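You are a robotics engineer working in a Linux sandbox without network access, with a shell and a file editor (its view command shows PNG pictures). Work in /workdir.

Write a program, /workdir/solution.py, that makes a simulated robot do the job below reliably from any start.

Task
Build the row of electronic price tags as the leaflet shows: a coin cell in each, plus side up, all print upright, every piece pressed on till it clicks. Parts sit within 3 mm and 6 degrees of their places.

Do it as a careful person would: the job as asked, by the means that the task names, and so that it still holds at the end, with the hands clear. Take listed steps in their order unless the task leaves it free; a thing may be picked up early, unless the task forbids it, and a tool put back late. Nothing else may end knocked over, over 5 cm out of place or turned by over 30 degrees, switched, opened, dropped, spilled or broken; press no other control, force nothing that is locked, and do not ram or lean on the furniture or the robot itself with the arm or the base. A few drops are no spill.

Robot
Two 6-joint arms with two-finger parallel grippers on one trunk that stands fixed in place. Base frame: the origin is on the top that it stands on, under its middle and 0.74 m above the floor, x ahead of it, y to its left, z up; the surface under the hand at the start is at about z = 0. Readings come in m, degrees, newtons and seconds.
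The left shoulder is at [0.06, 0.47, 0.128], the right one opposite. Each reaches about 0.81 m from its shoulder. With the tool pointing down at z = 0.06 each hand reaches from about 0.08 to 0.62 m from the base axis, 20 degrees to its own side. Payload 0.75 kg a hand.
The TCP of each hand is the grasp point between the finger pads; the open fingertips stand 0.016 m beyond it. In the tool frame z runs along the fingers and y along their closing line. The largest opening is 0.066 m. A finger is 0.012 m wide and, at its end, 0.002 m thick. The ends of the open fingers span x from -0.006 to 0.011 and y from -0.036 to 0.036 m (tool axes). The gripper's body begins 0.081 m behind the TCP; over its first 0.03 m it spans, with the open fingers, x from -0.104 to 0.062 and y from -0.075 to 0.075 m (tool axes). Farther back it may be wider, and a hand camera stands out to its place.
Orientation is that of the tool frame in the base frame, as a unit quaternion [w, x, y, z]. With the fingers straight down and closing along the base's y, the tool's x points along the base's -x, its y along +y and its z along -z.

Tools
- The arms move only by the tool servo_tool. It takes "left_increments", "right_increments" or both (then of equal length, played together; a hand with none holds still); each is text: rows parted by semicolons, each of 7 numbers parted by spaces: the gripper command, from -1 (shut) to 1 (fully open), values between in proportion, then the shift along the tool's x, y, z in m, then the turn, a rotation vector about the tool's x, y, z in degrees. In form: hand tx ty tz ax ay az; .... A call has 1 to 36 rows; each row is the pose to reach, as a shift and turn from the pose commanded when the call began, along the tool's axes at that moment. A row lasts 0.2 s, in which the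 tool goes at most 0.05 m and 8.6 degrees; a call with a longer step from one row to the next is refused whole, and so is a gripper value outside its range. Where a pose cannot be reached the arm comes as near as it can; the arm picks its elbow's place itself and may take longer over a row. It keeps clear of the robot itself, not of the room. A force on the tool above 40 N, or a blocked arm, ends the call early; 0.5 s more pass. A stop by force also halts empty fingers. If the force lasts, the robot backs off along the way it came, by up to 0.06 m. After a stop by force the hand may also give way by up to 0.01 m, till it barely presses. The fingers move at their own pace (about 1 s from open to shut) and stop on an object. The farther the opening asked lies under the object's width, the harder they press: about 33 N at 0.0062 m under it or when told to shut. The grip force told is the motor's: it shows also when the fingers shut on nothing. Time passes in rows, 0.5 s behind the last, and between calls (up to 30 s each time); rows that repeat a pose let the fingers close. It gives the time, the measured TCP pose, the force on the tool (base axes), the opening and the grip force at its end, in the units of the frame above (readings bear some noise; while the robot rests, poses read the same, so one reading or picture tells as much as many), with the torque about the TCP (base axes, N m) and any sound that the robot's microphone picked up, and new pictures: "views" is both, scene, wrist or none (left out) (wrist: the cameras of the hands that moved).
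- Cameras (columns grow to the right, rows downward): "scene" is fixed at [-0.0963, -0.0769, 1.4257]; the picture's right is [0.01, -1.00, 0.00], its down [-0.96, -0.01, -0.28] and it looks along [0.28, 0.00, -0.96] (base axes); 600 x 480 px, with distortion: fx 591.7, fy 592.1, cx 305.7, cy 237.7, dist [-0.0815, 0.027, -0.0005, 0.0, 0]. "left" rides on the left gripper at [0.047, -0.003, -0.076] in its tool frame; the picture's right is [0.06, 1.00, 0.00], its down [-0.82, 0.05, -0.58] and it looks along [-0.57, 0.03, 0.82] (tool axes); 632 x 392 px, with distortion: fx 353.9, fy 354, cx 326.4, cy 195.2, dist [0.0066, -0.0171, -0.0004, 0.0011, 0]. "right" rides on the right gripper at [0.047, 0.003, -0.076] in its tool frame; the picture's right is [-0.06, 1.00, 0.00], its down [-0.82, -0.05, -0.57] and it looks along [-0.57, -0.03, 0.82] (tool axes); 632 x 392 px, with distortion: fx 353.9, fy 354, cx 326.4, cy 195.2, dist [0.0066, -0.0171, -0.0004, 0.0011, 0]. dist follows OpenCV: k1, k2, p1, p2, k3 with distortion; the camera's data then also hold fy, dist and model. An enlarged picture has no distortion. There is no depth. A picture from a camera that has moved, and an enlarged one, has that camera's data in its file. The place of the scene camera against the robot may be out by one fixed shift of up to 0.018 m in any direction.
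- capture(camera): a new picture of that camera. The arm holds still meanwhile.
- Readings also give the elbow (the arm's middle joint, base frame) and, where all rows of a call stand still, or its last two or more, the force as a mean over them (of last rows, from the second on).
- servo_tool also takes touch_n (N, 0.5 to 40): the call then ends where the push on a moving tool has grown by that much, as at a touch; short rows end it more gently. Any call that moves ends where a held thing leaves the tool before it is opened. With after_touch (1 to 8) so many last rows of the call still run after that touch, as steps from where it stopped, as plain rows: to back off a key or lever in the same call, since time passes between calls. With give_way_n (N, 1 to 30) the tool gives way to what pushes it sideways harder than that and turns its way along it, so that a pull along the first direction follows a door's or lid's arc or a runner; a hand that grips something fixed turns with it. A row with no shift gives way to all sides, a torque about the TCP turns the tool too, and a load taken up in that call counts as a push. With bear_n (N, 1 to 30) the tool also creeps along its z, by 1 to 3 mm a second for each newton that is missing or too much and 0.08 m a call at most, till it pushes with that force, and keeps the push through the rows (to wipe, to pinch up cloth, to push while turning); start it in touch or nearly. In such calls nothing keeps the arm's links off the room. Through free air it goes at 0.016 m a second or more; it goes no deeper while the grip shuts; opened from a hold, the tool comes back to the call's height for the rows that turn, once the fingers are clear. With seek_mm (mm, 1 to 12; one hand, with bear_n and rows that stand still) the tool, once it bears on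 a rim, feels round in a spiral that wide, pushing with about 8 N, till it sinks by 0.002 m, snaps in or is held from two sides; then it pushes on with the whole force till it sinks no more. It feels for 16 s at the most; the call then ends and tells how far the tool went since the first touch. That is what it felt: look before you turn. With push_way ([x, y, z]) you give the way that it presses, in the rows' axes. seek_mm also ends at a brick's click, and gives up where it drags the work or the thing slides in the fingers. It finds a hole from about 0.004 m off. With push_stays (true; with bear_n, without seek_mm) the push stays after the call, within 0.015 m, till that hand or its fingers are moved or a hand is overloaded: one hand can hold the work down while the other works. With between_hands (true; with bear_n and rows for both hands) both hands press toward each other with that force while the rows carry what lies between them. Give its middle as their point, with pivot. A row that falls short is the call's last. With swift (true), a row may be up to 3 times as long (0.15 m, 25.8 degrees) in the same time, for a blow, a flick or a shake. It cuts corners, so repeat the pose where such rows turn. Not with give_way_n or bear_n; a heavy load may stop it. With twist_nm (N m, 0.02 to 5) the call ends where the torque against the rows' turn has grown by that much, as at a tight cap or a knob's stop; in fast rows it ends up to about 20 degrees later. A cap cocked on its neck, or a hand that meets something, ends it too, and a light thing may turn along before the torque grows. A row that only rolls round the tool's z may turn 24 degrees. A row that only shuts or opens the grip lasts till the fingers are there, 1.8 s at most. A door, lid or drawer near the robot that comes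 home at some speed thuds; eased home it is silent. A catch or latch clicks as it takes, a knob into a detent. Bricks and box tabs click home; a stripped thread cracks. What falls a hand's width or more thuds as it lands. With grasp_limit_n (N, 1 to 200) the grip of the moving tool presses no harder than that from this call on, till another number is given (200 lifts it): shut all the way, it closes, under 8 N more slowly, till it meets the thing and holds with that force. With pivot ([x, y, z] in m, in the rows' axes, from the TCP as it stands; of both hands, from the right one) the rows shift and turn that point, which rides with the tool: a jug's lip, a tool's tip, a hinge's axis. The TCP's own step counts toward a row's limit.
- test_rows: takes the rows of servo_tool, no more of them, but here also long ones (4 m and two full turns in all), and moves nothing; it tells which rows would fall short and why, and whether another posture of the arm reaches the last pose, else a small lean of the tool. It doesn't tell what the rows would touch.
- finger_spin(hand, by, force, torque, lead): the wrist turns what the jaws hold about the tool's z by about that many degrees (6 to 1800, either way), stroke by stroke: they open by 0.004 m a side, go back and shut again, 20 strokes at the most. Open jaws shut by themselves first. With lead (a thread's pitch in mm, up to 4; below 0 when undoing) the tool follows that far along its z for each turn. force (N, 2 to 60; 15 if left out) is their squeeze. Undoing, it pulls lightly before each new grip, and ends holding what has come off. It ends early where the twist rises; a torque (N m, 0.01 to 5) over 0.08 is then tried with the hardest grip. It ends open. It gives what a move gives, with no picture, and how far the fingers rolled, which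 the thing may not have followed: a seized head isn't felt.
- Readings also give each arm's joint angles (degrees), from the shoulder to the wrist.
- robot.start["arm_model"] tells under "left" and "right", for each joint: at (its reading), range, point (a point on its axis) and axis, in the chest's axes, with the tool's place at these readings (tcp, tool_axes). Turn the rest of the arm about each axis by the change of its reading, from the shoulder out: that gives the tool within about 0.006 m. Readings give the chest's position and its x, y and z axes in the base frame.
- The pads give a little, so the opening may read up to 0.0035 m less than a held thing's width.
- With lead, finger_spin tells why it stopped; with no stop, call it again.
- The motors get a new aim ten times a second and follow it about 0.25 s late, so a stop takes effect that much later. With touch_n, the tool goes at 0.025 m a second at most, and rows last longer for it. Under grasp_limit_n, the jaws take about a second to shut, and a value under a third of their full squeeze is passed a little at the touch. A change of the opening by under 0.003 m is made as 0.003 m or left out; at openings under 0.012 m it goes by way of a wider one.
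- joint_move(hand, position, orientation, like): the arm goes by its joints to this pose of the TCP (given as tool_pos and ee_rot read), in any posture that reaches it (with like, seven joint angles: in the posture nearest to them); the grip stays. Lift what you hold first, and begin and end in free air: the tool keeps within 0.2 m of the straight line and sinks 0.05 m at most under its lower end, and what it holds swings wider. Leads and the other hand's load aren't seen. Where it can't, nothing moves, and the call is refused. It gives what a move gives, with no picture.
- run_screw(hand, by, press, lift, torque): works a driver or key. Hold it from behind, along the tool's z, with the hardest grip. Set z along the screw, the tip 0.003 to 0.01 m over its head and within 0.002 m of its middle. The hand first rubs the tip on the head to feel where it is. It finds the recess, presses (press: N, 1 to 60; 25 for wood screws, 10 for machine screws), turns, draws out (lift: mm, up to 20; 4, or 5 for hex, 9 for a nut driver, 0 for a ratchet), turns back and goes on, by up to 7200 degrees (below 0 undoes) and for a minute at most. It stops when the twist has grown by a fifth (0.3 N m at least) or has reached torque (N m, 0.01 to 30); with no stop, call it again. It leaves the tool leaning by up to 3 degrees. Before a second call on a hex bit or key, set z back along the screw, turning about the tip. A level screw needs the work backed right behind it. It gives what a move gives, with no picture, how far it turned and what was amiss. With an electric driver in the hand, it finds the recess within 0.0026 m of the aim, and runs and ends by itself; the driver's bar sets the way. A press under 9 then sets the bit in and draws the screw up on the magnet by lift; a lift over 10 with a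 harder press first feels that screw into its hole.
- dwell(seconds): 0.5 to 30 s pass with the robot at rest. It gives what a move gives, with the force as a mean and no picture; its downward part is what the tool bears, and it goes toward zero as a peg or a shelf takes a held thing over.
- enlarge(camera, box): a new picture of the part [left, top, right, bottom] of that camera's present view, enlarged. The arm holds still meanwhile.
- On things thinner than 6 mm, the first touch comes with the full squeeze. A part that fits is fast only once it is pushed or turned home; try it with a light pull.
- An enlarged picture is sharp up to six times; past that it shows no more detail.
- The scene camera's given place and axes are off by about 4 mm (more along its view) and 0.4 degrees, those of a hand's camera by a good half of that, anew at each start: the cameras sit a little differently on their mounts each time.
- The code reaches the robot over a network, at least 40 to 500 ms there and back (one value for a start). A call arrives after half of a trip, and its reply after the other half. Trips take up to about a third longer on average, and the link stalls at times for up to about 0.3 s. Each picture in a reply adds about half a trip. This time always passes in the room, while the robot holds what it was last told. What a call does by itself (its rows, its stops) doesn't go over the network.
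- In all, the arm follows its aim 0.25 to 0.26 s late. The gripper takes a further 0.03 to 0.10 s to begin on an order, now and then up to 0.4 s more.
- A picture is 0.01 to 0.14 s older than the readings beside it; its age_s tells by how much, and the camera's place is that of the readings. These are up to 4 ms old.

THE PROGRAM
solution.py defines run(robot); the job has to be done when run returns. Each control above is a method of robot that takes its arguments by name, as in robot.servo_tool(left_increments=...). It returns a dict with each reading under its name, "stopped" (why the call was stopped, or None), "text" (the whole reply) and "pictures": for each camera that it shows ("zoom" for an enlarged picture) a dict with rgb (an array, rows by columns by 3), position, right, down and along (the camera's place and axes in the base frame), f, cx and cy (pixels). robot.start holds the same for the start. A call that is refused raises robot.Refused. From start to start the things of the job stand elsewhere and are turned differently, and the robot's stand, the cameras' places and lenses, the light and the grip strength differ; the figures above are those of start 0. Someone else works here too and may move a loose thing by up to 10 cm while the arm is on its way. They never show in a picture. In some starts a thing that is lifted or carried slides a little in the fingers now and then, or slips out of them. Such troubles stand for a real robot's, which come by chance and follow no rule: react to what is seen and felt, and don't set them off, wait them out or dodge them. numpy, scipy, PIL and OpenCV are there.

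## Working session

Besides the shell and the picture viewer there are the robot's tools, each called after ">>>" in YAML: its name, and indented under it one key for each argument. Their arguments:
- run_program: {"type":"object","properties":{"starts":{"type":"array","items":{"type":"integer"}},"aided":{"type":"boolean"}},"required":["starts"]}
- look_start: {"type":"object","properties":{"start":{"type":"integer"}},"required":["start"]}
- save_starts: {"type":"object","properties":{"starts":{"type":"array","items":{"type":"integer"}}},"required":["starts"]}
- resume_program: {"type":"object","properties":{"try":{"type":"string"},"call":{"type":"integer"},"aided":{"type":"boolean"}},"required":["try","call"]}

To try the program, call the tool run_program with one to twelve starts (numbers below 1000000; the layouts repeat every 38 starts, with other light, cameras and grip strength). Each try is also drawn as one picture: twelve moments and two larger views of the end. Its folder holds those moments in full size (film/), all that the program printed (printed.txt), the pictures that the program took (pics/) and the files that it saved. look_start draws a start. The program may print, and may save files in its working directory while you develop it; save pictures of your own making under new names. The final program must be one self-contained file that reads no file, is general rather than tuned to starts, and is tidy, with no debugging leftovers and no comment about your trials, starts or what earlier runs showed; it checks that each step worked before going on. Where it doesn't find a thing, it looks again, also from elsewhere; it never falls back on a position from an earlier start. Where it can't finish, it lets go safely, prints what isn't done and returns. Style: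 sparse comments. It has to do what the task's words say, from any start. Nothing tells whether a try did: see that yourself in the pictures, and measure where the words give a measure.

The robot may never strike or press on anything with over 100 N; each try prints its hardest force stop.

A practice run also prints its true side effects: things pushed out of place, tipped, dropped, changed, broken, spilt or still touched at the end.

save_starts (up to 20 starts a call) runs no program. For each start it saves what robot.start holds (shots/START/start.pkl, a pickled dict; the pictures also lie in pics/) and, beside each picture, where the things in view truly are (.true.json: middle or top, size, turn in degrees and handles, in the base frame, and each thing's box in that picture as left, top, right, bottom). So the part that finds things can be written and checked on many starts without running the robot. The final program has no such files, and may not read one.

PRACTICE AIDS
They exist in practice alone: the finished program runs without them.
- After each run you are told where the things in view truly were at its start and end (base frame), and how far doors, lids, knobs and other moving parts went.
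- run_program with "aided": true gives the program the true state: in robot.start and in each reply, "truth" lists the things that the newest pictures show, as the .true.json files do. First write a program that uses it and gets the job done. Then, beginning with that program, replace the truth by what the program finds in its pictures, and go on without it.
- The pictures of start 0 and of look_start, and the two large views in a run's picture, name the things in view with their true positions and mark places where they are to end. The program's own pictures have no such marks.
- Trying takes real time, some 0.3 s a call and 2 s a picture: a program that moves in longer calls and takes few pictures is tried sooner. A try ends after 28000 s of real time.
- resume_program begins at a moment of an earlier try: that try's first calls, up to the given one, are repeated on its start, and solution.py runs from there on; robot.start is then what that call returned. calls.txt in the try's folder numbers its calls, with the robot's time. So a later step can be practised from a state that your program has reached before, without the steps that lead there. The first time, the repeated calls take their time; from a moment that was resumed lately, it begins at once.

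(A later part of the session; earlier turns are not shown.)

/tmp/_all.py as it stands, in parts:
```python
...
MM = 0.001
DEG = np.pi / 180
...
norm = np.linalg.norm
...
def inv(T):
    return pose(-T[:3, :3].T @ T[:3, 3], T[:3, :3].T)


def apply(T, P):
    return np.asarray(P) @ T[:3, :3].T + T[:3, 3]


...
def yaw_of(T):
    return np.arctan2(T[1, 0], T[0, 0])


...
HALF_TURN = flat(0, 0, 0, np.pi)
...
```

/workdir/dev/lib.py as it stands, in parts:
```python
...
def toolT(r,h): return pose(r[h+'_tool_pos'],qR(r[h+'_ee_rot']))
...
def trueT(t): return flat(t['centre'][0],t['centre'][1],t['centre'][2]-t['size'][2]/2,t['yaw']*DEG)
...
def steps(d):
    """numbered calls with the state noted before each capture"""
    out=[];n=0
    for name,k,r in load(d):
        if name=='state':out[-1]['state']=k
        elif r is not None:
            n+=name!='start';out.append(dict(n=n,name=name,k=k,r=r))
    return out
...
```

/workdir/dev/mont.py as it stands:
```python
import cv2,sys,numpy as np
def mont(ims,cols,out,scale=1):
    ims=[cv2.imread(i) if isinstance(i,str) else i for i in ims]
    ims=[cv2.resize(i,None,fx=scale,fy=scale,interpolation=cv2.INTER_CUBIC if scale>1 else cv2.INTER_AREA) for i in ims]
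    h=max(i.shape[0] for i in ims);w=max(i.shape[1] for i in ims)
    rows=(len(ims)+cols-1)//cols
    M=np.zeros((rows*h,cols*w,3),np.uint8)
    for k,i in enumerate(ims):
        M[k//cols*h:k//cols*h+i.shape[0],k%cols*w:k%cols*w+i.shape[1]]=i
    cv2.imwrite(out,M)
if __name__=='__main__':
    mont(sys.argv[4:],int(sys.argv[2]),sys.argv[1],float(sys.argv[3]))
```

```bash
cd /workdir; ls runs/024_start0 | head -30; grep -nE "FAULT|SIGN|SEATED|MISHAP|LOSE|CHECK|PLAN|PUT|plus|!!" runs/024_start0/log.txt | cut -c1-170 | head -150
```

```text
calls.txt
film
film.png
log.txt
pics
printed.txt
rec00.pkl
rec01.pkl
rec02.pkl
solution.py
96:  32  105 p14 PLAN back [0.431 0.276 0.001] -0.135 left 0.0
121:  58  161 p23 !! servo_tool None heard: snap
123:  59  163 p23 SEATED back
124:  61  166 p23 PUT back true -0.1 -0.7 0 yaw 0 tilt 0
125:  61  166 p23 PLAN back [0.12  0.195 0.   ] -0.057 left -0.22
153:  90  206 p33 !! servo_tool None heard: snap
155:  91  209 p33 SEATED back
156:  93  212 p33 PUT back true 1.0 0.0 0 yaw 0 tilt 0
157:  93  212 p33 PLAN back [0.276 0.254 0.002] 0.057 left -9.22
172: 115  238 p40 PLAN back [ 0.12   0.059 -0.   ] 0.057 right 0.0
178: 121  252 p42 LOSE back [ 0.121  0.06  -0.001]
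181: 125  257 p43 MISHAP a part wasn't where it had been seen
182: 125  257 p43 PLAN back [ 0.096 -0.005  0.001] 0.057 right -2.06
199: 143  287 p49 PLAN back [ 0.125 -0.043  0.003] 0.057 right 0.0
225: 170  331 p58 !! servo_tool None heard: snap
227: 171  333 p58 SEATED back
228: 173  336 p58 PUT back true 0.0 -0.0 0 yaw 1 tilt 0
229: 173  336 p58 PLAN back [0.131 0.309 0.003] 0.135 right -9.0
242: 192  365 p64 PLAN back [ 0.119 -0.059  0.001] 0.135 right -0.16
266: 219  413 p73 !! servo_tool None heard: snap
268: 220  415 p73 SEATED back
269: 222  418 p73 PUT back true -0.9 -0.3 0 yaw 0 tilt 0
270: 222  418 p73 PLAN cell [0.267 0.028 0.015] 0.045 right -0.01
305: 244  448 p81 FAULT 4 0 0
307: 247  451 p82    plus 0.9
308: 247  451 p82 SIGN [3.6 0.1 2. ]
310: 256  462 p83    plus 0.91
311: 256  462 p83 SIGN [2.9 0.6 2. ]
313: 265  474 p84    plus 0.9
314: 265  474 p84 SIGN [2.9 0.9 2. ]
316: 274  487 p85    plus 0.9
317: 274  487 p85 SIGN [2.6 1.1 2. ]
319: 283  499 p86    plus 0.92
320: 283  499 p86 SIGN [2.4 1.1 2. ]
322: 292  512 p87    plus 0.92
323: 292  512 p87 SIGN [2.1 1.4 2. ]
325: 301  524 p88    plus 0.91
326: 301  524 p88 SIGN [1.9 1.6 2. ]
328: 310  536 p89    plus 0.92
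329: 310  536 p89 SIGN [1.9 1.6 2. ]
331: 319  548 p90    plus 0.92
332: 319  548 p90 SIGN [1.9 1.6 2. ]
334: 328  560 p91    plus 0.92
335: 328  560 p91 SIGN [1.9 1.9 2. ]
338: 337  572 p92 PUT cell true 2.0 0.6 0 yaw 1 tilt 7
339: 337  572 p92 PLAN cell [ 0.271 -0.023  0.014] 0.123 right -0.01
373: 359  605 p100 FAULT -6 3 20
376: 362  608 p101    plus 0.77
377: 362  608 p101 SIGN [-3.5  1.3 19. ]
379: 371  619 p102    plus 0.72
380: 371  619 p102 SIGN [-1.7  0.3 19. ]
382: 380  631 p103    plus 0.73
383: 380  631 p103 SIGN [-1.7  0.3 19. ]
385: 389  643 p104    plus 0.77
386: 389  643 p104 SIGN [-0.3  0.  18. ]
388: 398  655 p105    plus 0.83
389: 398  655 p105 SIGN [-0.3  0.4 -1. ]
390: 398  655 p105 SEATED cell
391: 398  655 p105 PUT cell true -1.0 1.3 0 yaw 0 tilt 0
392: 398  655 p105 PLAN cell [ 0.276 -0.073  0.014] 0.045 right -0.01
421: 423  689 p114 FAULT 14 -3 -35
424: 426  692 p115    plus 0.81
425: 426  692 p115 SIGN [ 14.6  -1.5 -38. ]
428: 435  705 p116    plus 0.89
429: 435  705 p116 SIGN [ -0.6   4.5 -36. ]
432: 444  717 p117    plus 0.89
433: 444  717 p117 SIGN [  1.2   1.2 -35. ]
436: 453  729 p118    plus 0.91
437: 453  729 p118 SIGN [  0.1   1.2 -36. ]
442: 462  741 p119    plus 0.91
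443: 462  741 p119 SIGN [-0.1 -0.9 -6. ]
448: 471  757 p120    plus 0.91
449: 471  757 p120 SIGN [ 1.1 -2.1  7. ]
454: 480  769 p121    plus 0.93
455: 480  769 p121 SIGN [-2.7  0.4  6. ]
460: 489  781 p122    plus 0.93
461: 489  781 p122 SIGN [-1.9 -0.1  6. ]
464: 498  793 p123    plus 0.95
465: 498  793 p123 SIGN [2.1 0.4 1. ]
469: 507  805 p124    plus 0.94
470: 507  805 p124 SIGN [-2.4  1.9  1. ]
476: 516  818 p125 LOSE cell [ 0.384 -0.111  0.017]
490: 529  845 p129 PUT cell true 0.0 0.6 0 yaw 15 tilt 0
491: 529  845 p129 PLAN cell [0.263 0.077 0.015] -0.147 left -0.01
511: 548  875 p136 FAULT 0 2 8
513: 551  879 p137    plus 0.91
514: 551  879 p137 SIGN [-0.   0.6  9. ]
516: 560  890 p138    plus 0.91
517: 560  890 p138 SIGN [ 0.4  0.1 -1. ]
518: 560  890 p138 SEATED cell
519: 560  890 p138 PUT cell true 0.9 -1.1 0 yaw 0 tilt 0
520: 560  890 p138 PLAN cell [ 0.387 -0.095  0.014] 0.045 right -0.01
641: 653 1031 p170 MISHAP a cell part didn't go home
646: 661 1046 p172 PLAN cell [ 0.26  -0.199  0.002] 0.045 right -0.01
770: 752 1180 p203 MISHAP a cell part didn't go home
775: 760 1193 p205 PLAN cell [ 0.241 -0.16   0.001] 0.045 right -0.3
895: 855 1327 p237 MISHAP a cell part didn't go home
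900: 864 1344 p239 PLAN cell [ 0.24 -0.16  0.  ] 0.045 right -0.3
1020: 959 1478 p271 MISHAP a cell part didn't go home
1025: 967 1491 p273 PLAN cell [ 0.241 -0.158  0.001] 0.045 right -0.4
1137:1059 1623 p304 MISHAP a cell part didn't go home
1140:1068 1640 p306 PLAN cell [ 0.242 -0.158  0.001] 0.045 right -0.4
1255:1159 1766 p337 MISHAP a cell part didn't go home
1259:1167 1779 p339 PLAN cell [ 0.241 -0.157  0.001] 0.045 right -0.71
1376:1258 1907 p370 MISHAP a cell part didn't go home
1381:1266 1920 p372 PLAN cell [ 0.242 -0.158  0.001] 0.045 right -0.71
1501:1360 2061 p404 MISHAP a cell part didn't go home
1506:1369 2078 p406 PLAN cell [ 0.241 -0.161  0.   ] 0.045 right -0.71
1623:1461 2212 p437 MISHAP a cell part didn't go home
1628:1470 2230 p439 PLAN cell [ 0.243 -0.157  0.001] 0.045 right -1.0
1745:1562 2357 p470 MISHAP a cell part didn't go home
1750:1571 2374 p472 PLAN cell [ 0.241 -0.157  0.002] 0.045 right -0.71
1863:1659 2505 p502 MISHAP a cell part didn't go home
1868:1667 2518 p504 PLAN cell [ 0.242 -0.158  0.002] 0.045 right -1.0
1985:1758 2645 p535 MISHAP a cell part didn't go home
1990:1766 2658 p537 PLAN cell [ 0.241 -0.158  0.001] 0.045 right -1.0
2107:1859 2792 p568 MISHAP a cell part didn't go home
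2112:1868 2810 p570 PLAN cell [ 0.241 -0.158  0.   ] 0.045 right -1.0
2229:1960 2941 p601 MISHAP a cell part didn't go home
2234:1968 2955 p603 PLAN cell [ 0.241 -0.157  0.001] 0.045 right -0.4
2348:2063 3087 p635 MISHAP a cell part didn't go home
```

```bash
cd /workdir; sed -n '300,338p;421,492p' runs/024_start0/log.txt | cut -c1-190
```

```text
 239  439 p79 held [ 0.1 -0.8 -0.7  0.5  0.6 -0. ]
 241  442 p80    see cell 0.71 63 [-0.  -0.   0.1 -0.3 -1.  -1.1] 0
 241  442 p80    see rail 0.85 1714 [ 0.1 -0.1  1.   0.   0.   0.1] 0
 243  445 p81    see cell 0.67 63 [ 0.  -0.6  1.1 -1.7 -0.2  0.1] 1
 243  445 p81    see rail 0.88 1345 [ 0.1 -0.1  0.4 -0.7 -0.1 -0. ] 2
 244  448 p81 FAULT 4 0 0
 247  451 p82    see rail 0.81 1617 [ 0.1  0.  -0.2 -0.4 -0.  -0. ] 0
 247  451 p82    plus 0.9
 247  451 p82 SIGN [3.6 0.1 2. ]
 256  462 p83    see rail 0.83 1700 [-0.2  0.1  0.1 -0.1 -0.  -0.1] 0
 256  462 p83    plus 0.91
 256  462 p83 SIGN [2.9 0.6 2. ]
 265  474 p84    see rail 0.83 1682 [-0.   0.3  0.2 -0.2  0.   0. ] 0
 265  474 p84    plus 0.9
 265  474 p84 SIGN [2.9 0.9 2. ]
 274  487 p85    see rail 0.84 1662 [-0.4  0.2  0.  -0.1 -0.1  0.1] 0
 274  487 p85    plus 0.9
 274  487 p85 SIGN [2.6 1.1 2. ]
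 283  499 p86    see rail 0.84 1672 [-0.4  0.1 -0.  -0.2 -0.   0. ] 0
 283  499 p86    plus 0.92
 283  499 p86 SIGN [2.4 1.1 2. ]
 292  512 p87    see rail 0.84 1626 [-0.4  0.4  0.3 -0.2  0.   0. ] 0
 292  512 p87    plus 0.92
 292  512 p87 SIGN [2.1 1.4 2. ]
 301  524 p88    see rail 0.84 1627 [-0.7  0.5 -0.1 -0.  -0.1  0. ] 1
 301  524 p88    plus 0.91
 301  524 p88 SIGN [1.9 1.6 2. ]
 310  536 p89    see rail 0.84 1558 [-0.9  0.8 -0.2 -0.2 -0.1  0. ] 1
 310  536 p89    plus 0.92
 310  536 p89 SIGN [1.9 1.6 2. ]
 319  548 p90    see rail 0.86 1511 [-0.9  0.6 -0.1 -0.2 -0.1  0. ] 1
 319  548 p90    plus 0.92
 319  548 p90 SIGN [1.9 1.6 2. ]
 328  560 p91    see rail 0.86 1485 [-1.2  0.7  0.1 -0.3 -0.1  0. ] 2
 328  560 p91    plus 0.92
 328  560 p91 SIGN [1.9 1.9 2. ]
 337  572 p92    see cell 0.66 83 [-2.3  3.1 -1.9  2.  -0.8  0.9] 4
 337  572 p92    see rail 0.88 1365 [ 0.2 -0.3 -0.9 -0.5 -0.4  0. ] 1
 337  572 p92 PUT cell true 2.0 0.6 0 yaw 1 tilt 7
 423  689 p114 FAULT 14 -3 -35
 426  692 p115    see cell 0.75 73 [-0.5 -1.   2.1  4.7  0.6 -0.5] 7
 426  692 p115    see rail 0.75 695 [ 0.8  0.6 -1.4 -0.5 -0.9 -0.5] 8
 426  692 p115    plus 0.81
 426  692 p115 SIGN [ 14.6  -1.5 -38. ]
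 435  705 p116    see cell 0.79 78 [-3.2  4.4  4.1  5.8 -0.2  0.4] 13
 435  705 p116    see rail 0.85 678 [ 2.5 -3.3 -4.8 -0.6 -1.2 -0. ] 236
 435  705 p116    plus 0.89
 435  705 p116 SIGN [ -0.6   4.5 -36. ]
 444  717 p117    see cell 0.69 74 [-0.4 -0.3 -1.   0.4  0.8  0.2] 1
 444  717 p117    see rail 0.86 662 [-1.7  2.1  0.4 -0.8 -0.1 -0.2] 63
 444  717 p117    plus 0.89
 444  717 p117 SIGN [  1.2   1.2 -35. ]
 453  729 p118    see cell 0.67 78 [-0.7  2.8 -1.5  3.   2.6  2. ] 5
 453  729 p118    see rail 0.85 651 [-0.1 -1.4 -0.9 -0.6 -0.1  0. ] 19
 453  729 p118    plus 0.91
 453  729 p118 SIGN [  0.1   1.2 -36. ]
 462  741 p119    see cell 0.75 80 [-4.4 -4.2 11.  -0.4  0.4  1. ] 28
 462  741 p119    see cell 0.78 80 [-4.4 -4.1 11.2  2.4  1.2  1. ] 33
 462  741 p119    lost cell 0.78 80
 462  741 p119    see rail 0.86 1025 [-2.1  1.8  0.4  0.1  0.5  0. ] 3
 462  741 p119    plus 0.91
 462  741 p119 SIGN [-0.1 -0.9 -6. ]
 471  757 p120    see cell 0.63 81 [-3.  -4.4  5.7  0.9  5.4  1.2] 22
 471  757 p120    see cell 0.74 74 [-3.2 -4.3  2.4  0.9  5.9  0.3] 20
 471  757 p120    lost cell 0.74 74
 471  757 p120    see rail 0.85 1063 [-3.   0.8  0.4  0.1  0.3  0.2] 5
 471  757 p120    plus 0.91
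 471  757 p120 SIGN [ 1.1 -2.1  7. ]
 480  769 p121    see cell 0.74 80 [-4.8 -1.1  2.4 -2.1  4.2  4.8] 23
 480  769 p121    see cell 0.76 79 [-4.3 -2.3  6.5  3.2  0.4  4.4] 33
 480  769 p121    lost cell 0.76 79
 480  769 p121    see rail 0.83 1133 [-1.6  1.6  0.1  0.1  0.3  0. ] 3
 480  769 p121    plus 0.93
 480  769 p121 SIGN [-2.7  0.4  6. ]
 489  781 p122    see cell 0.53 78 [-1.3 -2.2  5.7  0.8  1.   3.2] 10
 489  781 p122    see cell 0.75 80 [-4.2 -2.1  3.3 -2.1 -0.8  1.2] 21
 489  781 p122    lost cell 0.75 80
 489  781 p122    see rail 0.85 1101 [-1.9  1.4  0.1  0.1  0.2  0. ] 3
 489  781 p122    plus 0.93
 489  781 p122 SIGN [-1.9 -0.1  6. ]
 498  793 p123    see cell 0.78 80 [-1.6 -3.4  7.3 -0.2 -0.2 -1.4] 16
 498  793 p123    see rail 0.88 972 [-1.6  3.7 -1.7  0.3  0.   0.1] 141
 498  793 p123    plus 0.95
 498  793 p123 SIGN [2.1 0.4 1. ]
 507  805 p124    see cell 0.39 74 [ 0.4  2.   4.  -0.6 -3.7  1.1] 7
 507  805 p124    see cell 0.9 79 [-5.6  1.9  3.1 -5.7  2.  -2.4] 25
 507  805 p124    see rail 0.86 1004 [-0.4  0.4 -0.9  0.   0.  -0.1] 1
 507  805 p124    plus 0.94
 507  805 p124 SIGN [-2.4  1.9  1. ]
 516  818 p125    see cell 0.94 65 [-0.4 -1.8  3.4 -4.9  5.2  2.5] 7
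 516  818 p125    see cell 0.43 46 [-1.3 -1.6 -5.  -4.1 -3.2  1.5] 11
 516  818 p125    see cell 0.44 66 [-0.3 -8.7  6.2  3.9 -4.9  3.8] 43
 516  818 p125    lost cell 0.44 66
 516  818 p125    see rail 0.88 914 [-0.8  0.9 -0.   0.3  0.1  0. ] 11
 516  818 p125 LOSE cell [ 0.384 -0.111  0.017]
 519  825 p126      try cell [ 0.378 -0.168] 0.81 0.79 0.22 84
 519  825 p126      try cell [ 0.377 -0.083] 0.74 0.8 0.24 60
 519  825 p126      try cell [0.259 0.091] 0.68 0.94 0.31 36
 522  830 p127      try cell [ 0.383 -0.087] 0.9 0.97 0.48 77
 522  830 p127      try cell [ 0.386 -0.169] 0.57 0.96 0.21 54
 525  834 p128      try cell [ 0.382 -0.088] 0.89 0.98 0.74 44
 525  834 p128      try cell [ 0.38  -0.171] 0.85 1.0 0.66 34
 525  834 p128      try cell [ 0.162 -0.182] 0.69 0.86 0.13 35
 525  834 p128      try cell [ 0.285 -0.087] 0.5 0.75 -0.01 40
 525  834 p128      try cell [ 0.375 -0.012] 0.47 0.79 0.16 53
 529  845 p129      try cell [ 0.381 -0.092] 0.84 0.97 0.69 35
 529  845 p129      try cell [ 0.376 -0.165] 0.67 0.83 0.24 47
 529  845 p129      try cell [0.258 0.073] 0.5 0.78 0.48 37
 529  845 p129 PUT cell true 0.0 0.6 0 yaw 15 tilt 0
 529  845 p129 PLAN cell [0.263 0.077 0.015] -0.147 left -0.01
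 532  855 p130    see cell 0.89 82 [ 0.5 -1.6 -0.9  4.  -0.4  0.2] 3
```

```bash
cd /workdir; grep -nE "FAULT|SIGN|SEATED|MISHAP|LOSE|CHECK|PLAN|PUT|plus|!!" runs/024_start24/log.txt | cut -c1-170 | sed -n '18,170p'
```

```text
223: 172  355 p57 PLAN cell [0.219 0.066 0.015] 0.123 right -0.01
259: 203  393 p67 MISHAP the hand didn't get to its grasp
260: 203  393 p67 PLAN cell [0.216 0.015 0.014] 0.123 right -0.01
295: 225  423 p75 FAULT 4 0 0
297: 228  426 p76    plus 0.87
298: 228  426 p76 SIGN [ 2.9 -0.1 -2. ]
300: 237  438 p77    plus 0.87
301: 237  438 p77 SIGN [ 2.8 -0.6 -4. ]
303: 246  451 p78    plus 0.84
304: 246  451 p78 SIGN [ 0.4 -0.1 -2. ]
305: 246  451 p78 SEATED cell
306: 246  451 p78 PUT cell true 0.2 -0.1 0 yaw -2 tilt 0
307: 246  451 p78 PLAN cell [0.219 0.065 0.014] -0.147 left -0.01
333: 272  493 p87 FAULT -6 3 20
335: 275  496 p88    plus 0.93
336: 275  496 p88 SIGN [-7.5  4.8 19. ]
338: 284  508 p89    plus 0.87
339: 284  508 p89 SIGN [ 0.  5. 19.]
341: 293  520 p90    plus 0.86
342: 293  520 p90 SIGN [ 0.8  3.5 19. ]
344: 302  532 p91    plus 0.89
345: 302  532 p91 SIGN [ 0.8  3.3 19. ]
347: 311  545 p92    plus 0.92
348: 311  545 p92 SIGN [ 0.5  2.8 18. ]
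350: 320  557 p93    plus 0.89
351: 320  557 p93 SIGN [-0.2  0.3 19. ]
353: 329  570 p94    plus 0.9
354: 329  570 p94 SIGN [ 0.2  0.2 17. ]
357: 338  588 p95    plus 0.92
358: 338  588 p95 SIGN [-0.4  0.2 11. ]
360: 347  605 p96    plus 0.92
361: 347  605 p96 SIGN [-0.2  0.1  5. ]
363: 356  622 p97    plus 0.92
364: 356  622 p97 SIGN [-0.5  0.1  4. ]
365: 356  622 p97 SEATED cell
366: 356  622 p97 PUT cell true -1.3 0.3 0 yaw 4 tilt 0
367: 356  622 p97 PLAN cell [ 0.214 -0.037  0.013] -0.069 left -0.01
393: 375  653 p104 FAULT 14 -3 -35
395: 378  656 p105    plus 0.68
396: 378  656 p105 SIGN [ 15.5  -4.1 -34. ]
397: 383  664 p105 !! servo_tool None left hand out of reach, approached as far as the arm can: row 6 (row 6: joint 6 at its end (1 is at the shoulder); short by 0.005 m 
398: 383  664 p105 MISHAP the arm was held up
399: 384  665 p105 PLAN cell [ 0.211 -0.086  0.013] 0.045 right -0.01
423: 407  704 p113 FAULT 0 2 8
425: 410  707 p114    plus 0.89
426: 410  707 p114 SIGN [0.4 0.1 7. ]
428: 419  719 p115    plus 0.9
429: 419  719 p115 SIGN [ 0.5  0.1 -5. ]
431: 428  731 p116    plus 0.89
432: 428  731 p116 SIGN [ 0.4  0.6 -1. ]
433: 428  731 p116 SEATED cell
434: 428  731 p116 PUT cell true 0.7 -0.1 0 yaw -1 tilt 0
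436: 432  745 p117    plus 0.84
437: 432  745 p117 SIGN [ 11.5  -4.1 -34. ]
439: 441  760 p118    plus 0.78
440: 441  760 p118 SIGN [  6.9  -2.3 -37. ]
442: 450  773 p119    plus 0.77
443: 450  773 p119 SIGN [  6.6  -2.  -38. ]
445: 459  786 p120    plus 0.88
446: 459  786 p120 SIGN [  8.4  -1.3 -36. ]
448: 468  799 p121    plus 0.77
449: 468  799 p121 SIGN [  5.8  -1.  -38. ]
451: 477  812 p122    plus 0.76
452: 477  812 p122 SIGN [  5.8  -0.7 -38. ]
454: 486  825 p123    plus 0.76
455: 486  825 p123 SIGN [  5.9   0.5 -37. ]
457: 495  838 p124    plus 0.72
458: 495  838 p124 SIGN [  5.1   0.5 -37. ]
460: 504  851 p125    plus 0.74
461: 504  851 p125 SIGN [  4.4   0.2 -35. ]
463: 513  863 p126    plus 0.71
464: 513  863 p126 SIGN [  3.9  -0.  -36. ]
474: 554  961 p141    plus 0.73
475: 554  961 p141 SIGN [  3.6   0.2 -36. ]
477: 563  975 p142    plus 0.77
478: 563  975 p142 SIGN [  3.6  -0.3 -37. ]
480: 572  988 p143    plus 0.74
481: 572  988 p143 SIGN [  3.1  -0.5 -37. ]
483: 581 1000 p144    plus 0.76
484: 581 1000 p144 SIGN [  2.6  -0.8 -36. ]
486: 590 1013 p145    plus 0.75
487: 590 1013 p145 SIGN [  2.6  -0.8 -37. ]
489: 599 1025 p146    plus 0.77
490: 599 1025 p146 SIGN [  2.6  -0.8 -36. ]
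492: 608 1038 p147    plus 0.77
493: 608 1038 p147 SIGN [  2.6  -0.8 -37. ]
495: 617 1050 p148    plus 0.78
496: 617 1050 p148 SIGN [  2.4  -0.8 -37. ]
498: 626 1062 p149    plus 0.75
499: 626 1062 p149 SIGN [  2.1  -0.5 -37. ]
501: 635 1075 p150    plus 0.76
502: 635 1075 p150 SIGN [  2.1  -0.8 -37. ]
509: 676 1171 p165    plus 0.76
510: 676 1171 p165 SIGN [  0.7   0.4 -35. ]
512: 685 1187 p166    plus 0.84
513: 685 1187 p166 SIGN [-0.3  0.1 -5. ]
515: 694 1198 p167    plus 0.84
516: 694 1198 p167 SIGN [-0.2  0.1  0. ]
517: 694 1198 p167 SEATED cell
518: 694 1198 p167 PLAN black [ 0.3   -0.309  0.003] 0.135 right 0.0
532: 711 1229 p173    plus 0.91
533: 711 1229 p173 CHECK [ 0.9  0.6 -1. ]
551: 721 1249 p176 !! servo_tool None heard: snap
553: 722 1251 p176 SEATED black
554: 724 1254 p176 PUT black true 0.1 -0.5 0 yaw 0 tilt 0
555: 724 1254 p176 PLAN red [ 0.261 -0.499  0.002] 0.057 right -0.6
567: 737 1273 p181    plus 0.55
568: 737 1273 p181 CHECK [ 0.4 -0.1  2. ]
580: 746 1289 p184 !! servo_tool None heard: snap
582: 747 1291 p184 SEATED red
583: 749 1294 p184 PUT red true 0.1 -0.1 0 yaw 1 tilt 1
584: 749 1294 p184 PLAN green [ 0.164 -0.255 -0.002] -0.057 right -3.04
593: 757 1310 p187 LOSE green [ 0.165 -0.255 -0.   ]
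596: 761 1315 p188 MISHAP a part wasn't where it had been seen
597: 761 1315 p188 PLAN green [ 0.092 -0.248 -0.002] -0.057 right -3.08
611: 778 1337 p194 PLAN green [ 0.1   -0.082 -0.001] -0.057 left -0.09
627: 798 1369 p201    plus 0.91
628: 798 1369 p201 CHECK [0.5 0.1 0. ]
641: 808 1389 p204 !! servo_tool None heard: snap
643: 809 1391 p204 SEATED green
644: 811 1394 p204 PUT green true 0.1 -0.9 0 yaw 0 tilt 0
645: 811 1394 p204 PLAN orange [ 0.313 -0.127  0.   ] -0.135 left -12.5
651: 815 1403 p205 LOSE orange [ 0.313 -0.127  0.   ]
654: 818 1411 p206 MISHAP a part wasn't where it had been seen
655: 818 1411 p206 PLAN orange [ 0.255 -0.131  0.001] -0.135 left -1.29
679: 849 1457 p217    plus 0.92
680: 849 1457 p217 CHECK [-0.5 -0.1  0. ]
693: 859 1476 p220 !! servo_tool None heard: snap
695: 860 1478 p220 SEATED orange
696: 862 1481 p220 PUT orange true 0.0 -0.4 0 yaw -1 tilt 0
697: 862 1481 p220 PLAN flag [ 0.225 -0.37   0.002] 0.0 right -2.08
710: 881 1512 p226 PLAN flag [ 0.282 -0.42  -0.   ] 0.0 right -0.41
738: 907 1560 p235 !! servo_tool None heard: snap
740: 908 1562 p235 SEATED flag
741: 910 1565 p235 PUT flag true 0.0 0.0 0 yaw 0 tilt 0
742: 910 1565 p235 PLAN stop [0.28  0.265 0.002] -0.185 left 0.0
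767: 935 1609 p244 !! servo_tool None heard: snap
769: 936 1611 p244 SEATED stop
770: 938 1614 p244 PUT stop true 0.0 0.9 0 yaw 0 tilt 0
771: 938 1614 p244 PLAN stop [ 0.098  0.003 -0.   ] 0.185 right -0.4
799: 962 1656 p252 !! servo_tool None heard: snap
801: 963 1658 p252 SEATED stop
802: 965 1661 p252 PUT stop true 1.0 -0.7 0 yaw -1 tilt 0
```

```bash
cd /workdir/dev; cat lib.py; cat t28.py; cat sm.py; cat sub.py; cat cells.sh
```

```text
import glob,pickle,sys,time,os
_src=''.join(open(f).read() for f in sorted(glob.glob('/workdir/src/[a-y]_*.py')))
open('/tmp/_all.py','w').write(_src)
exec(compile(_src,'/tmp/_all.py','exec'))
from mont import mont
np.set_printoptions(suppress=True,precision=2,linewidth=200)
def qR(q): return Rotation.from_quat([q[1],q[2],q[3],q[0]]).as_matrix()
def toolT(r,h): return pose(r[h+'_tool_pos'],qR(r[h+'_ee_rot']))
def camT(p): return pose(p['position'],Rotation.from_matrix(np.c_[p['right'],p['down'],p['along']]).as_matrix())
KIND={'tag rail':'rail','coin cell':'cell','end stop':'stop','tag back':'back','sale flag':'flag','noodle sauce tag front':'orange','pickled greens tag front':'green','stock powder tag front':'red','table salt tag front':'black','cell stand':'stand'}
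def trueT(t): return flat(t['centre'][0],t['centre'][1],t['centre'][2]-t['size'][2]/2,t['yaw']*DEG)
def overlay(view,fits,S=2):
    im=cv2.resize(view.rgb[...,::-1].clip(0,255).astype('u1'),None,fx=S,fy=S,interpolation=cv2.INTER_CUBIC)
    for f in fits:
        if not hasattr(f,'edges'):continue
        for uv,ok in zip(f.edges.uv,f.edges.found):
            cv2.circle(im,tuple(int(v) for v in ((uv+.5)*S-.5)*8),6,(0,255,0) if ok else (0,0,255),-1,cv2.LINE_AA,3)
    return im
def show(x): return np.r_[x[:3]/MM,x[3:]/DEG]
def load(d):
    out=[]
    for f in sorted(glob.glob(d+'/rec*.pkl')):
        with open(f,'rb') as fh:
            while True:
                try: out.append(pickle.load(fh))
                except EOFError: break
    return out
def pic(r,c):
    p=r['pictures'][c];return {**p,'rgb':cv2.imdecode(p['rgb'],1)}
def rundir(n): return glob.glob('/workdir/runs/%03d_*'%n)[0]
def views(d):
    out=[]
    for n,k,r in load(d):
        if r and "left_tool_pos" in r:last=r
        if r and n!="start":
            for h in('left','right'):
                if h in r.get('pictures',{}):
                    p=pic(r,h);Tt=toolT(last,h);v=View(p,inv(Tt)@camT(p),last[h+"_finger_gap"]);v.last=last;v.T=Tt;v.hand=h;v.r=r;out.append(v)
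    return out
def aims(d,h):
    L=load(d);k=Linkage(L[0][2],h);cur=toolT(L[0][2],h);q0=k.inverse(cur)
    for n,kw,r in L:
        if n=='joint_move' and kw['hand']==h: cur=pose(kw['position'],qR(kw['orientation']));q0=k.inverse(toolT(r,h))
        if n=='servo_tool' and h+'_increments' in kw:
            rows=np.array([[float(x) for x in row.split()] for row in kw[h+'_increments'].split(';')])
            a0=k.inverse(cur);cur=cur@twist(rows[-1,1:]*np.repeat([1,DEG],3));q=k.inverse(toolT(r,h))
            yield dict(a0=a0,a=k.inverse(cur),q0=q0,q=q,rows=rows,kw=kw,r=r)
            q0=q
            if r['stopped']:cur=toolT(r,h)
def steps(d):
    """numbered calls with the state noted before each capture"""
    out=[];n=0
    for name,k,r in load(d):
        if name=='state':out[-1]['state']=k
        elif r is not None:
            n+=name!='start';out.append(dict(n=n,name=name,k=k,r=r))
    return out
def draw(s,edges=True,S=1):
    st=s['state'];v=View(pic(s['r'],st['hand']),st['mount'],st['gap'])
    im=cv2.resize(v.rgb[...,::-1].astype('u1'),None,fx=S,fy=S,interpolation=cv2.INTER_CUBIC)
    for kind,T,held,cov,_ in st['things'] if edges else():
        G=inv(st['pose'])@T;e=visible_edges(v,SHAPES[kind],G)
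        for uv in v.project(apply(G,e[0]))[::2]:cv2.circle(im,tuple(int(x) for x in ((uv+.5)*S-.5)*8),5,(255,0,255) if held else (255,255,0),-1,cv2.LINE_AA,3)
    cv2.putText(im,str(s['n']),(5,im.shape[0]-8),0,.7,(255,255,255),2);return im
def truths(d):
    tr=[]
    for n,k,r in load(d):
        for t in (r or {}).get('truth',[]):
            if KIND.get(t['name']) and all(o['name']!=t['name'] or norm(np.subtract(t['centre'],o['centre']))>.01 for o in tr):tr.append(t)
    return tr
from lib import *
"""cells on the rail that are not in a holder"""
for run in sys.argv[1:]:
  last=None
  for s in steps('../runs/'+run):
    tr=s['r'].get('truth',[]);R=[t for t in tr if t['name']=='tag rail']
    if not R or 'state' not in s:continue
    B=trueT(R[0]);B=B@HALF_TURN if B[1,0]>0 else B
    held=[t[1][:3,3] for t in s['state']['things'] if t[2]]
    c=[(apply(inv(B),t['centre'])/MM,t) for t in tr if t['name']=='coin cell' and all(norm(h-t['centre'])>.02 for h in held)]
    o=sorted((int(round(p[0]/4)*4),) if min(abs(p[0]-x) for _,x,_ in STEPS[1])<2.5 and abs(p[1])<2.5 else (int(round(p[0]/4)*4),'OUT') for p,t in c if abs(p[1])<25)
    if o and (o,R[0]['tilt'])!=last and(len(sys.argv)==2 or any(len(x)>1 for x in o)):print(run,s['n'],'tilt',R[0]['tilt'],o);last=o,R[0]['tilt']
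"""compact digest of run logs: sm.py RUN_NUMBER|DIR..."""
import sys,re,glob,os
for a in sys.argv[1:]:
  for d in sorted(glob.glob('/workdir/runs/%03d_*'%int(a))) if a.isdigit() else ['/workdir/runs/'+a]:
    out=[];dn=0;pu=0;pk=0;felt=[]
    for l in open(d+'/log.txt'):
        w=l.split();n=w[0];t=' '.join(w[3:])
        if t.startswith('PLAN'):dn=pu=pk=0;n0=n
        elif t.startswith('pick miss'):pk+=1
        elif t.startswith('down'):dn+=1
        elif t.startswith('push'):pu+=1
        elif t.startswith('FELT'):felt.append(w[4][0]+w[5][0]+w[6])
        elif t.startswith("PUT") and w[4]=="cell":out.append("(%s)"%" ".join(w[-7:]).replace("yaw","y").replace("tilt","t"))
        elif t.startswith('SEATED'):out.append('%s:%s %d/%d/%d'%(n,w[4][:2],pk,dn,pu))
        elif t.startswith('RELAY'):out.append('R')
        elif t.startswith(('MISHAP','LOSE')) or t.startswith('located') and int(n)>40:out.append('\n  %s %s'%(n,t.replace('MISHAP ','M ').replace("a part wasn't where it had been seen",'notthere')[:60]))
        elif t.startswith('!!') and ('stopped' in t or re.search('heard: (?!snap)',t) or 'reach' in t):out.append('\n  %s %s'%(n,re.sub(r'servo_tool |stopped in |the force on the tool passed its limit','',t)[:60]))
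    print(os.path.basename(d),n,'calls:',' '.join(out))
    if os.environ.get('F'):print('  felt',*felt)
def sub(p,*pairs):
    p='/workdir/src/'+p;s=open(p).read()
    for a,b in pairs:
        assert s.count(a)==1,(p,a,s.count(a))
        s=s.replace(a,b)
    open(p,'w').write(s)
def cut(p,a,b,new):
    p='/workdir/src/'+p;s=open(p).read();i=s.index(a);j=s.index(b,i) if b else len(s)
    open(p,'w').write(s[:i]+new+s[j:])
#!/bin/bash
for r in "$@"; do echo $r; awk '/FELT.* cell/{f=$7} /pick miss cell/{p=$0;sub(/.*\[/,"",p);sub(/\].*/,"",p);c=1} /shut/&&c{printf "%s felt %s miss(%s) gap %s ",$1,f,p,$5;f="-";c=0;h=1} / held /&&h{s=$0;sub(/.*\[/,"",s);printf "held(%s ",s;h=0} / miss cell/&&!/pick/{m=$0;sub(/.*\[/,"",m);gsub(/True|yaw/,"",m)} / down /&&m{print "rest(" m,$6;m=""} /slipped/&&h{print "SLIP";h=0}' /workdir/runs/$r/log.txt | sed 's/  */ /g;s/( /(/g'; done
```

```bash
cd /workdir; grep -h "PUT cell" runs/02[0-3]_*/log.txt | awk '{print $7,$8,$9,$11,$13}' | column -c 200
```

```text
bash: column: command not found
```

```bash
cd /workdir; grep -h "PUT cell" runs/02[0-3]_*/log.txt | awk '{printf "(%s %s %s y%s t%s) ", $7,$8,$9,$11,$13}'; echo
cat > dev/t29.py <<'E'
from lib import *
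"""rail movements by truth"""
for run in sys.argv[1:]:
  last=None;o=[]
  for s in steps('../runs/'+run):
    R=[t for t in s['r'].get('truth',[]) if t['name']=='tag rail']
    if not R:continue
    p=np.r_[np.array(R[0]['centre'][:2])*1000,R[0]['yaw']]
    if last is None or norm(p[:2]-last[:2])>5 or abs(p[2]-last[2])>2.5:o.append('%d:(%d %d %d)'%(s['n'],*p));last=p
  print(run,*o)
E
cd dev; python3 t29.py 024_start24 024_start0 023_start10 023_start5 023_start31 023_start7 023_start20
```

```text
(-0.7 -0.2 0.4 y-0.7] t0.1) (-0.7 -0.3 -2.5 y-1.5] t0.0) (-0.4 0.4 -1.2 y6.1] t-0.1) (0.5 -0.7 0.6 y0. ttrue) (0.6 -0.2 0.3 y1.4 ttrue) (0.6 -0.2 0.2 y1.6 t]) (0.5 -0.4 3.1 y-0.1] t0.3) (0.2 0.3 0.1 y1.7 ttrue) (0.9 0.8 2.1 y0.7] t0.3) (0.2 0.8 0.7 y-0. ttrue) (-0.5 0.2 -1.9 y-0.1] t0.6) (0.3 0.2 0.2 y4.6] t-1.0) (0. 0.2 0.5 y0.5] t-0.0) (0.1 0.4 0.3 y-0.2 ttrue) (0.2 0.1 0.1 y-0.1 ttrue) (0.6 0.9 1.2 y-0.9] t-0.9) (0.6 0.9 1.5 y-0.8] t-1.1) (-0.6 -0.2 -5.5 y-2.6] t0.8) (0. -0. 0. y0. ttrue) (0.1 0.3 0.3 y-0.4 ttrue) (0. -0.6 -0.2 y-1.1 ttrue) (0.4 0.3 0.5 y-0.6] t-1.0) (0.6 -0.6 -0.3 y-0.8 ttrue) (0.5 0.1 0. y-0.4 ttrue) (0.3 -0.1 0. y1.4 ttrue) (0.3 0.2 0.1 y0.3] t-0.0) (0.2 -0.4 -0. y-0.6 ttrue) (0.5 -0.4 0.1 y-0.1 ttrue) (1. 1. 2.2 y0. ttrue) (-0.8 -0.3 0.1 y-1.2] t-0.4) (-0.2 0.2 0.3 y-0.2] t0.1) 
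024_start24 0:(370 56 -82) 324:(376 48 -83) 334:(348 48 -95) 343:(344 47 -98) 423:(340 51 -100) 518:(345 50 -100) 689:(349 46 -100)
024_start0 0:(383 -52 -92) 477:(385 -47 -92) 704:(388 -42 -92) 1096:(392 -38 -91) 1357:(396 -34 -91) 1734:(400 -30 -91)
023_start10 0:(308 71 -91) 390:(303 67 -91) 443:(300 61 -92)
023_start5 0:(286 1 -89) 317:(285 6 -89) 424:(284 11 -89) 479:(282 6 -89)
023_start31 0:(348 -83 92) 678:(347 -88 91)
023_start7 0:(410 43 86) 586:(405 45 85) 672:(400 47 86) 814:(399 52 87) 864:(402 47 87) 970:(394 45 87) 987:(393 39 87)
023_start20 0:(477 48 88) 223:(472 45 87) 251:(469 40 87)
```

```bash
cd /workdir/dev; cat > t30.py <<'E'
from lib import *
run=sys.argv[1];a,b=map(int,sys.argv[2:4]);h=sys.argv[4]
for s in steps('../runs/'+run):
    if a<=s['n']<=b:
        r=s['r'];T=toolT(r,h) if h+'_tool_pos' in r else None
        tr=r.get('truth',[]);R=[t for t in tr if t['name']=='tag rail']
        o=''
        if R:
            B=trueT(R[0]);B=B@HALF_TURN if B[1,0]>0 else B
            o='rail %s %s '%(np.round(np.array(R[0]['centre'][:2])*1000),R[0]['yaw'])+' '.join('c%s y%s t%s'%((apply(inv(B),t['centre'])/MM).round(),t['yaw'],t['tilt']) for t in tr if t['name']=='coin cell' and T is not None and norm(t['centre']-T[:3,3])<.06)
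        print(s['n'],s['name'][:7],*(() if T is None else((T[:3,3]/MM).round(1),round(yaw_of(T)/DEG,1),'gap',r[h+'_finger_gap'],r.get(h+'_force'))),o)
E
python3 t30.py 024_start24 318 357 left
```

```text
318 servo_t [354.5 207.9  59.7] -149.2 gap 0.0 [1.2, -0.6, 0.9] rail [372.  56.] -82.0 c[-148.    1.   10.] y-64.0 t0
319 servo_t [353.7 207.8  59.4] -149.2 gap 0.029 [-1.9, 0.7, 0.3] rail [372.  56.] -82.0 c[-148.    1.   10.] y-64.0 t0
320 capture rail [372.  56.] -82.0 
321 servo_t [352.6 209.   44.9] -139.6 gap 0.029 [-0.3, 1.7, -2.4] rail [372.  56.] -82.0 c[-148.    1.   10.] y-64.0 t0
322 servo_t [352.6 208.9  45. ] -139.6 gap 0.029 [-1.4, 1.4, -1.5] rail [372.  56.] -82.0 c[-148.    1.   10.] y-64.0 t0
323 servo_t [352.6 208.2  29.7] -139.1 gap 0.0293 [1.2, 0.3, 2.3] rail [372.  56.] -82.0 c[-147.    1.   10.] y-64.0 t0
324 servo_t [353.7 208.2  31.6] -139.2 gap 0.0 [0.5, -0.6, 0.5] rail [376.  48.] -83.0 c[-147.    1.   10.] y-66.0 t0
325 servo_t [355.1 205.5  31.3] -158.3 gap 0.0 [1.2, -0.1, 4.0] rail [376.  48.] -83.0 c[-147.    1.   10.] y-66.0 t5
326 servo_t [354.7 204.7  32. ] -158.1 gap 0.0287 [0.2, -1.5, 4.1] rail [376.  50.] -83.0 c[-147.   -0.   10.] y-66.0 t0
327 servo_t [355.6 203.5  59.4] -158.4 gap 0.029 [2.0, -2.1, 0.4] rail [375.  51.] -83.0 c[-147.    1.   10.] y-66.0 t0
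328 servo_t [356.  203.1  59.4] -158.4 gap 0.029 [4.0, -2.4, -0.1] rail [375.  51.] -83.0 c[-147.    1.   10.] y-66.0 t0
329 capture rail [375.  51.] -83.0 
330 servo_t [358.4 203.4  45.7] -149.8 gap 0.029 [-1.1, 1.5, -1.6] rail [375.  51.] -83.0 c[-147.    1.   10.] y-66.0 t0
331 servo_t [358.4 203.3  45.8] -149.8 gap 0.029 [-1.3, 2.4, -2.2] rail [375.  51.] -83.0 c[-147.    1.   10.] y-66.0 t0
332 servo_t [357.6 204.3  28.2] -149.4 gap 0.029 [-0.6, 1.2, -0.7] rail [375.  51.] -83.0 c[-147.    1.   10.] y-66.0 t0
333 servo_t [357.7 204.4  28.5] -149.6 gap 0.0255 [-0.9, 0.9, -1.7] rail [376.  51.] -83.0 c[-147.   -0.   10.] y-68.0 t6
334 servo_t [361.2 201.5  29.5] -165.5 gap 0.0249 [3.3, -2.8, 1.1] rail [348.  48.] -95.0 c[-147.   -1.   10.] y-82.0 t8
335 servo_t [360.8 201.   29.5] -165.6 gap 0.0288 [0.2, -0.4, 1.1] rail [348.  48.] -95.0 c[-147.   -1.   10.] y-84.0 t0
336 servo_t [363.  199.1  55.7] -165.4 gap 0.0288 [2.4, -2.6, -0.1] rail [348.  48.] -95.0 c[-147.   -1.   10.] y-84.0 t0
337 servo_t [362.7 199.2  55.7] -165.4 gap 0.0288 [2.6, -1.6, -0.2] rail [348.  48.] -95.0 c[-147.   -1.   10.] y-84.0 t0
338 capture rail [348.  48.] -95.0 
339 servo_t [362.2 199.8  46.4] -159.7 gap 0.0288 [0.8, 0.9, -0.5] rail [348.  48.] -95.0 c[-147.   -1.   10.] y-84.0 t0
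340 servo_t [362.2 199.8  46.5] -159.7 gap 0.0288 [0.0, 0.4, -0.9] rail [348.  48.] -95.0 c[-147.   -1.   10.] y-84.0 t0
341 servo_t [360.4 201.4  28.8] -159.6 gap 0.0288 [-1.4, 0.2, -0.4] rail [348.  48.] -95.0 c[-147.   -1.   10.] y-84.0 t0
342 servo_t [360.9 201.2  29.1] -159.8 gap 0.0253 [0.2, 0.6, -0.8] rail [348.  47.] -95.0 c[-148.    0.   10.] y-85.0 t7
343 servo_t [364.6 200.1  30.8] -169.4 gap 0.0249 [-0.4, 1.2, 2.7] rail [344.  47.] -98.0 c[-147.   -2.   12.] y-94.0 t11
344 servo_t [364.3 198.7  31.2] -169.9 gap 0.0287 [0.7, -1.5, 3.6] rail [344.  47.] -98.0 c[-147.   -1.   10.] y-93.0 t0
345 servo_t [365.1 197.4  58.9] -170.2 gap 0.0288 [2.3, -2.3, -0.1] rail [344.  47.] -98.0 c[-147.   -1.   10.] y-93.0 t0
346 servo_t [365.  197.4  58.9] -170.2 gap 0.0288 [4.0, -0.9, -0.4] rail [344.  47.] -98.0 c[-147.   -1.   10.] y-93.0 t0
347 capture rail [344.  47.] -98.0 
348 servo_t [365.6 200.   46.5] -167.5 gap 0.0288 [0.7, -0.3, -1.5] rail [344.  47.] -98.0 c[-147.   -1.   10.] y-93.0 t0
349 servo_t [365.7 199.9  46.6] -167.5 gap 0.0288 [1.4, -0.6, -1.1] rail [344.  47.] -98.0 c[-147.   -1.   10.] y-93.0 t0
350 servo_t [365.3 199.9  29.3] -167.1 gap 0.0288 [-1.4, 1.6, 0.9] rail [344.  47.] -98.0 c[-147.   -1.   10.] y-93.0 t0
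351 servo_t [365.8 200.   29.5] -167.2 gap 0.0251 [-1.0, 0.7, -0.9] rail [344.  47.] -98.0 c[-147.   -1.   10.] y-92.0 t7
352 servo_t [369.1 199.8  29.8] -171.5 gap 0.0251 [1.4, -1.0, -0.4] rail [342.  47.] -100.0 c[-148.    0.   10.] y-96.0 t7
353 servo_t [367.4 199.   30. ] -172.3 gap 0.0291 [-1.0, -0.2, 0.6] rail [342.  48.] -100.0 c[-148.    0.   10.] y-96.0 t0
354 servo_t [368.2 197.5  58.1] -172.5 gap 0.029 [3.2, -2.9, 1.0] rail [342.  48.] -100.0 c[-148.    0.   10.] y-96.0 t0
355 servo_t [368.2 197.5  58.1] -172.5 gap 0.029 [3.6, -3.2, 0.2] rail [342.  48.] -100.0 c[-148.    0.   10.] y-96.0 t0
356 capture rail [342.  48.] -100.0 
357 servo_t [368.5 196.8  74.6] -172.6 gap 0.035 [4.7, -4.4, 0.7] rail [342.  48.] -100.0 
```

```bash
cd /workdir/dev; python3 pv.py ../runs/024_start24 320r 329r 338r 347r 459r 617r; cat pv.py
```

```text
from lib import *
d=rundir(int(sys.argv[1])) if sys.argv[1].isdigit() else sys.argv[1];S={s['n']:s for s in steps(d)}
ims=[]
for a in sys.argv[2:]:
    n=int(a.rstrip('r'))
    while 'state' not in S[n]:n+=1
    ims.append(draw(S[n],not a.endswith('r')))
mont(ims,2 if len(ims)<=4 else 3,'/workdir/dev/m.png',1 if len(ims)<=4 else .8)
```

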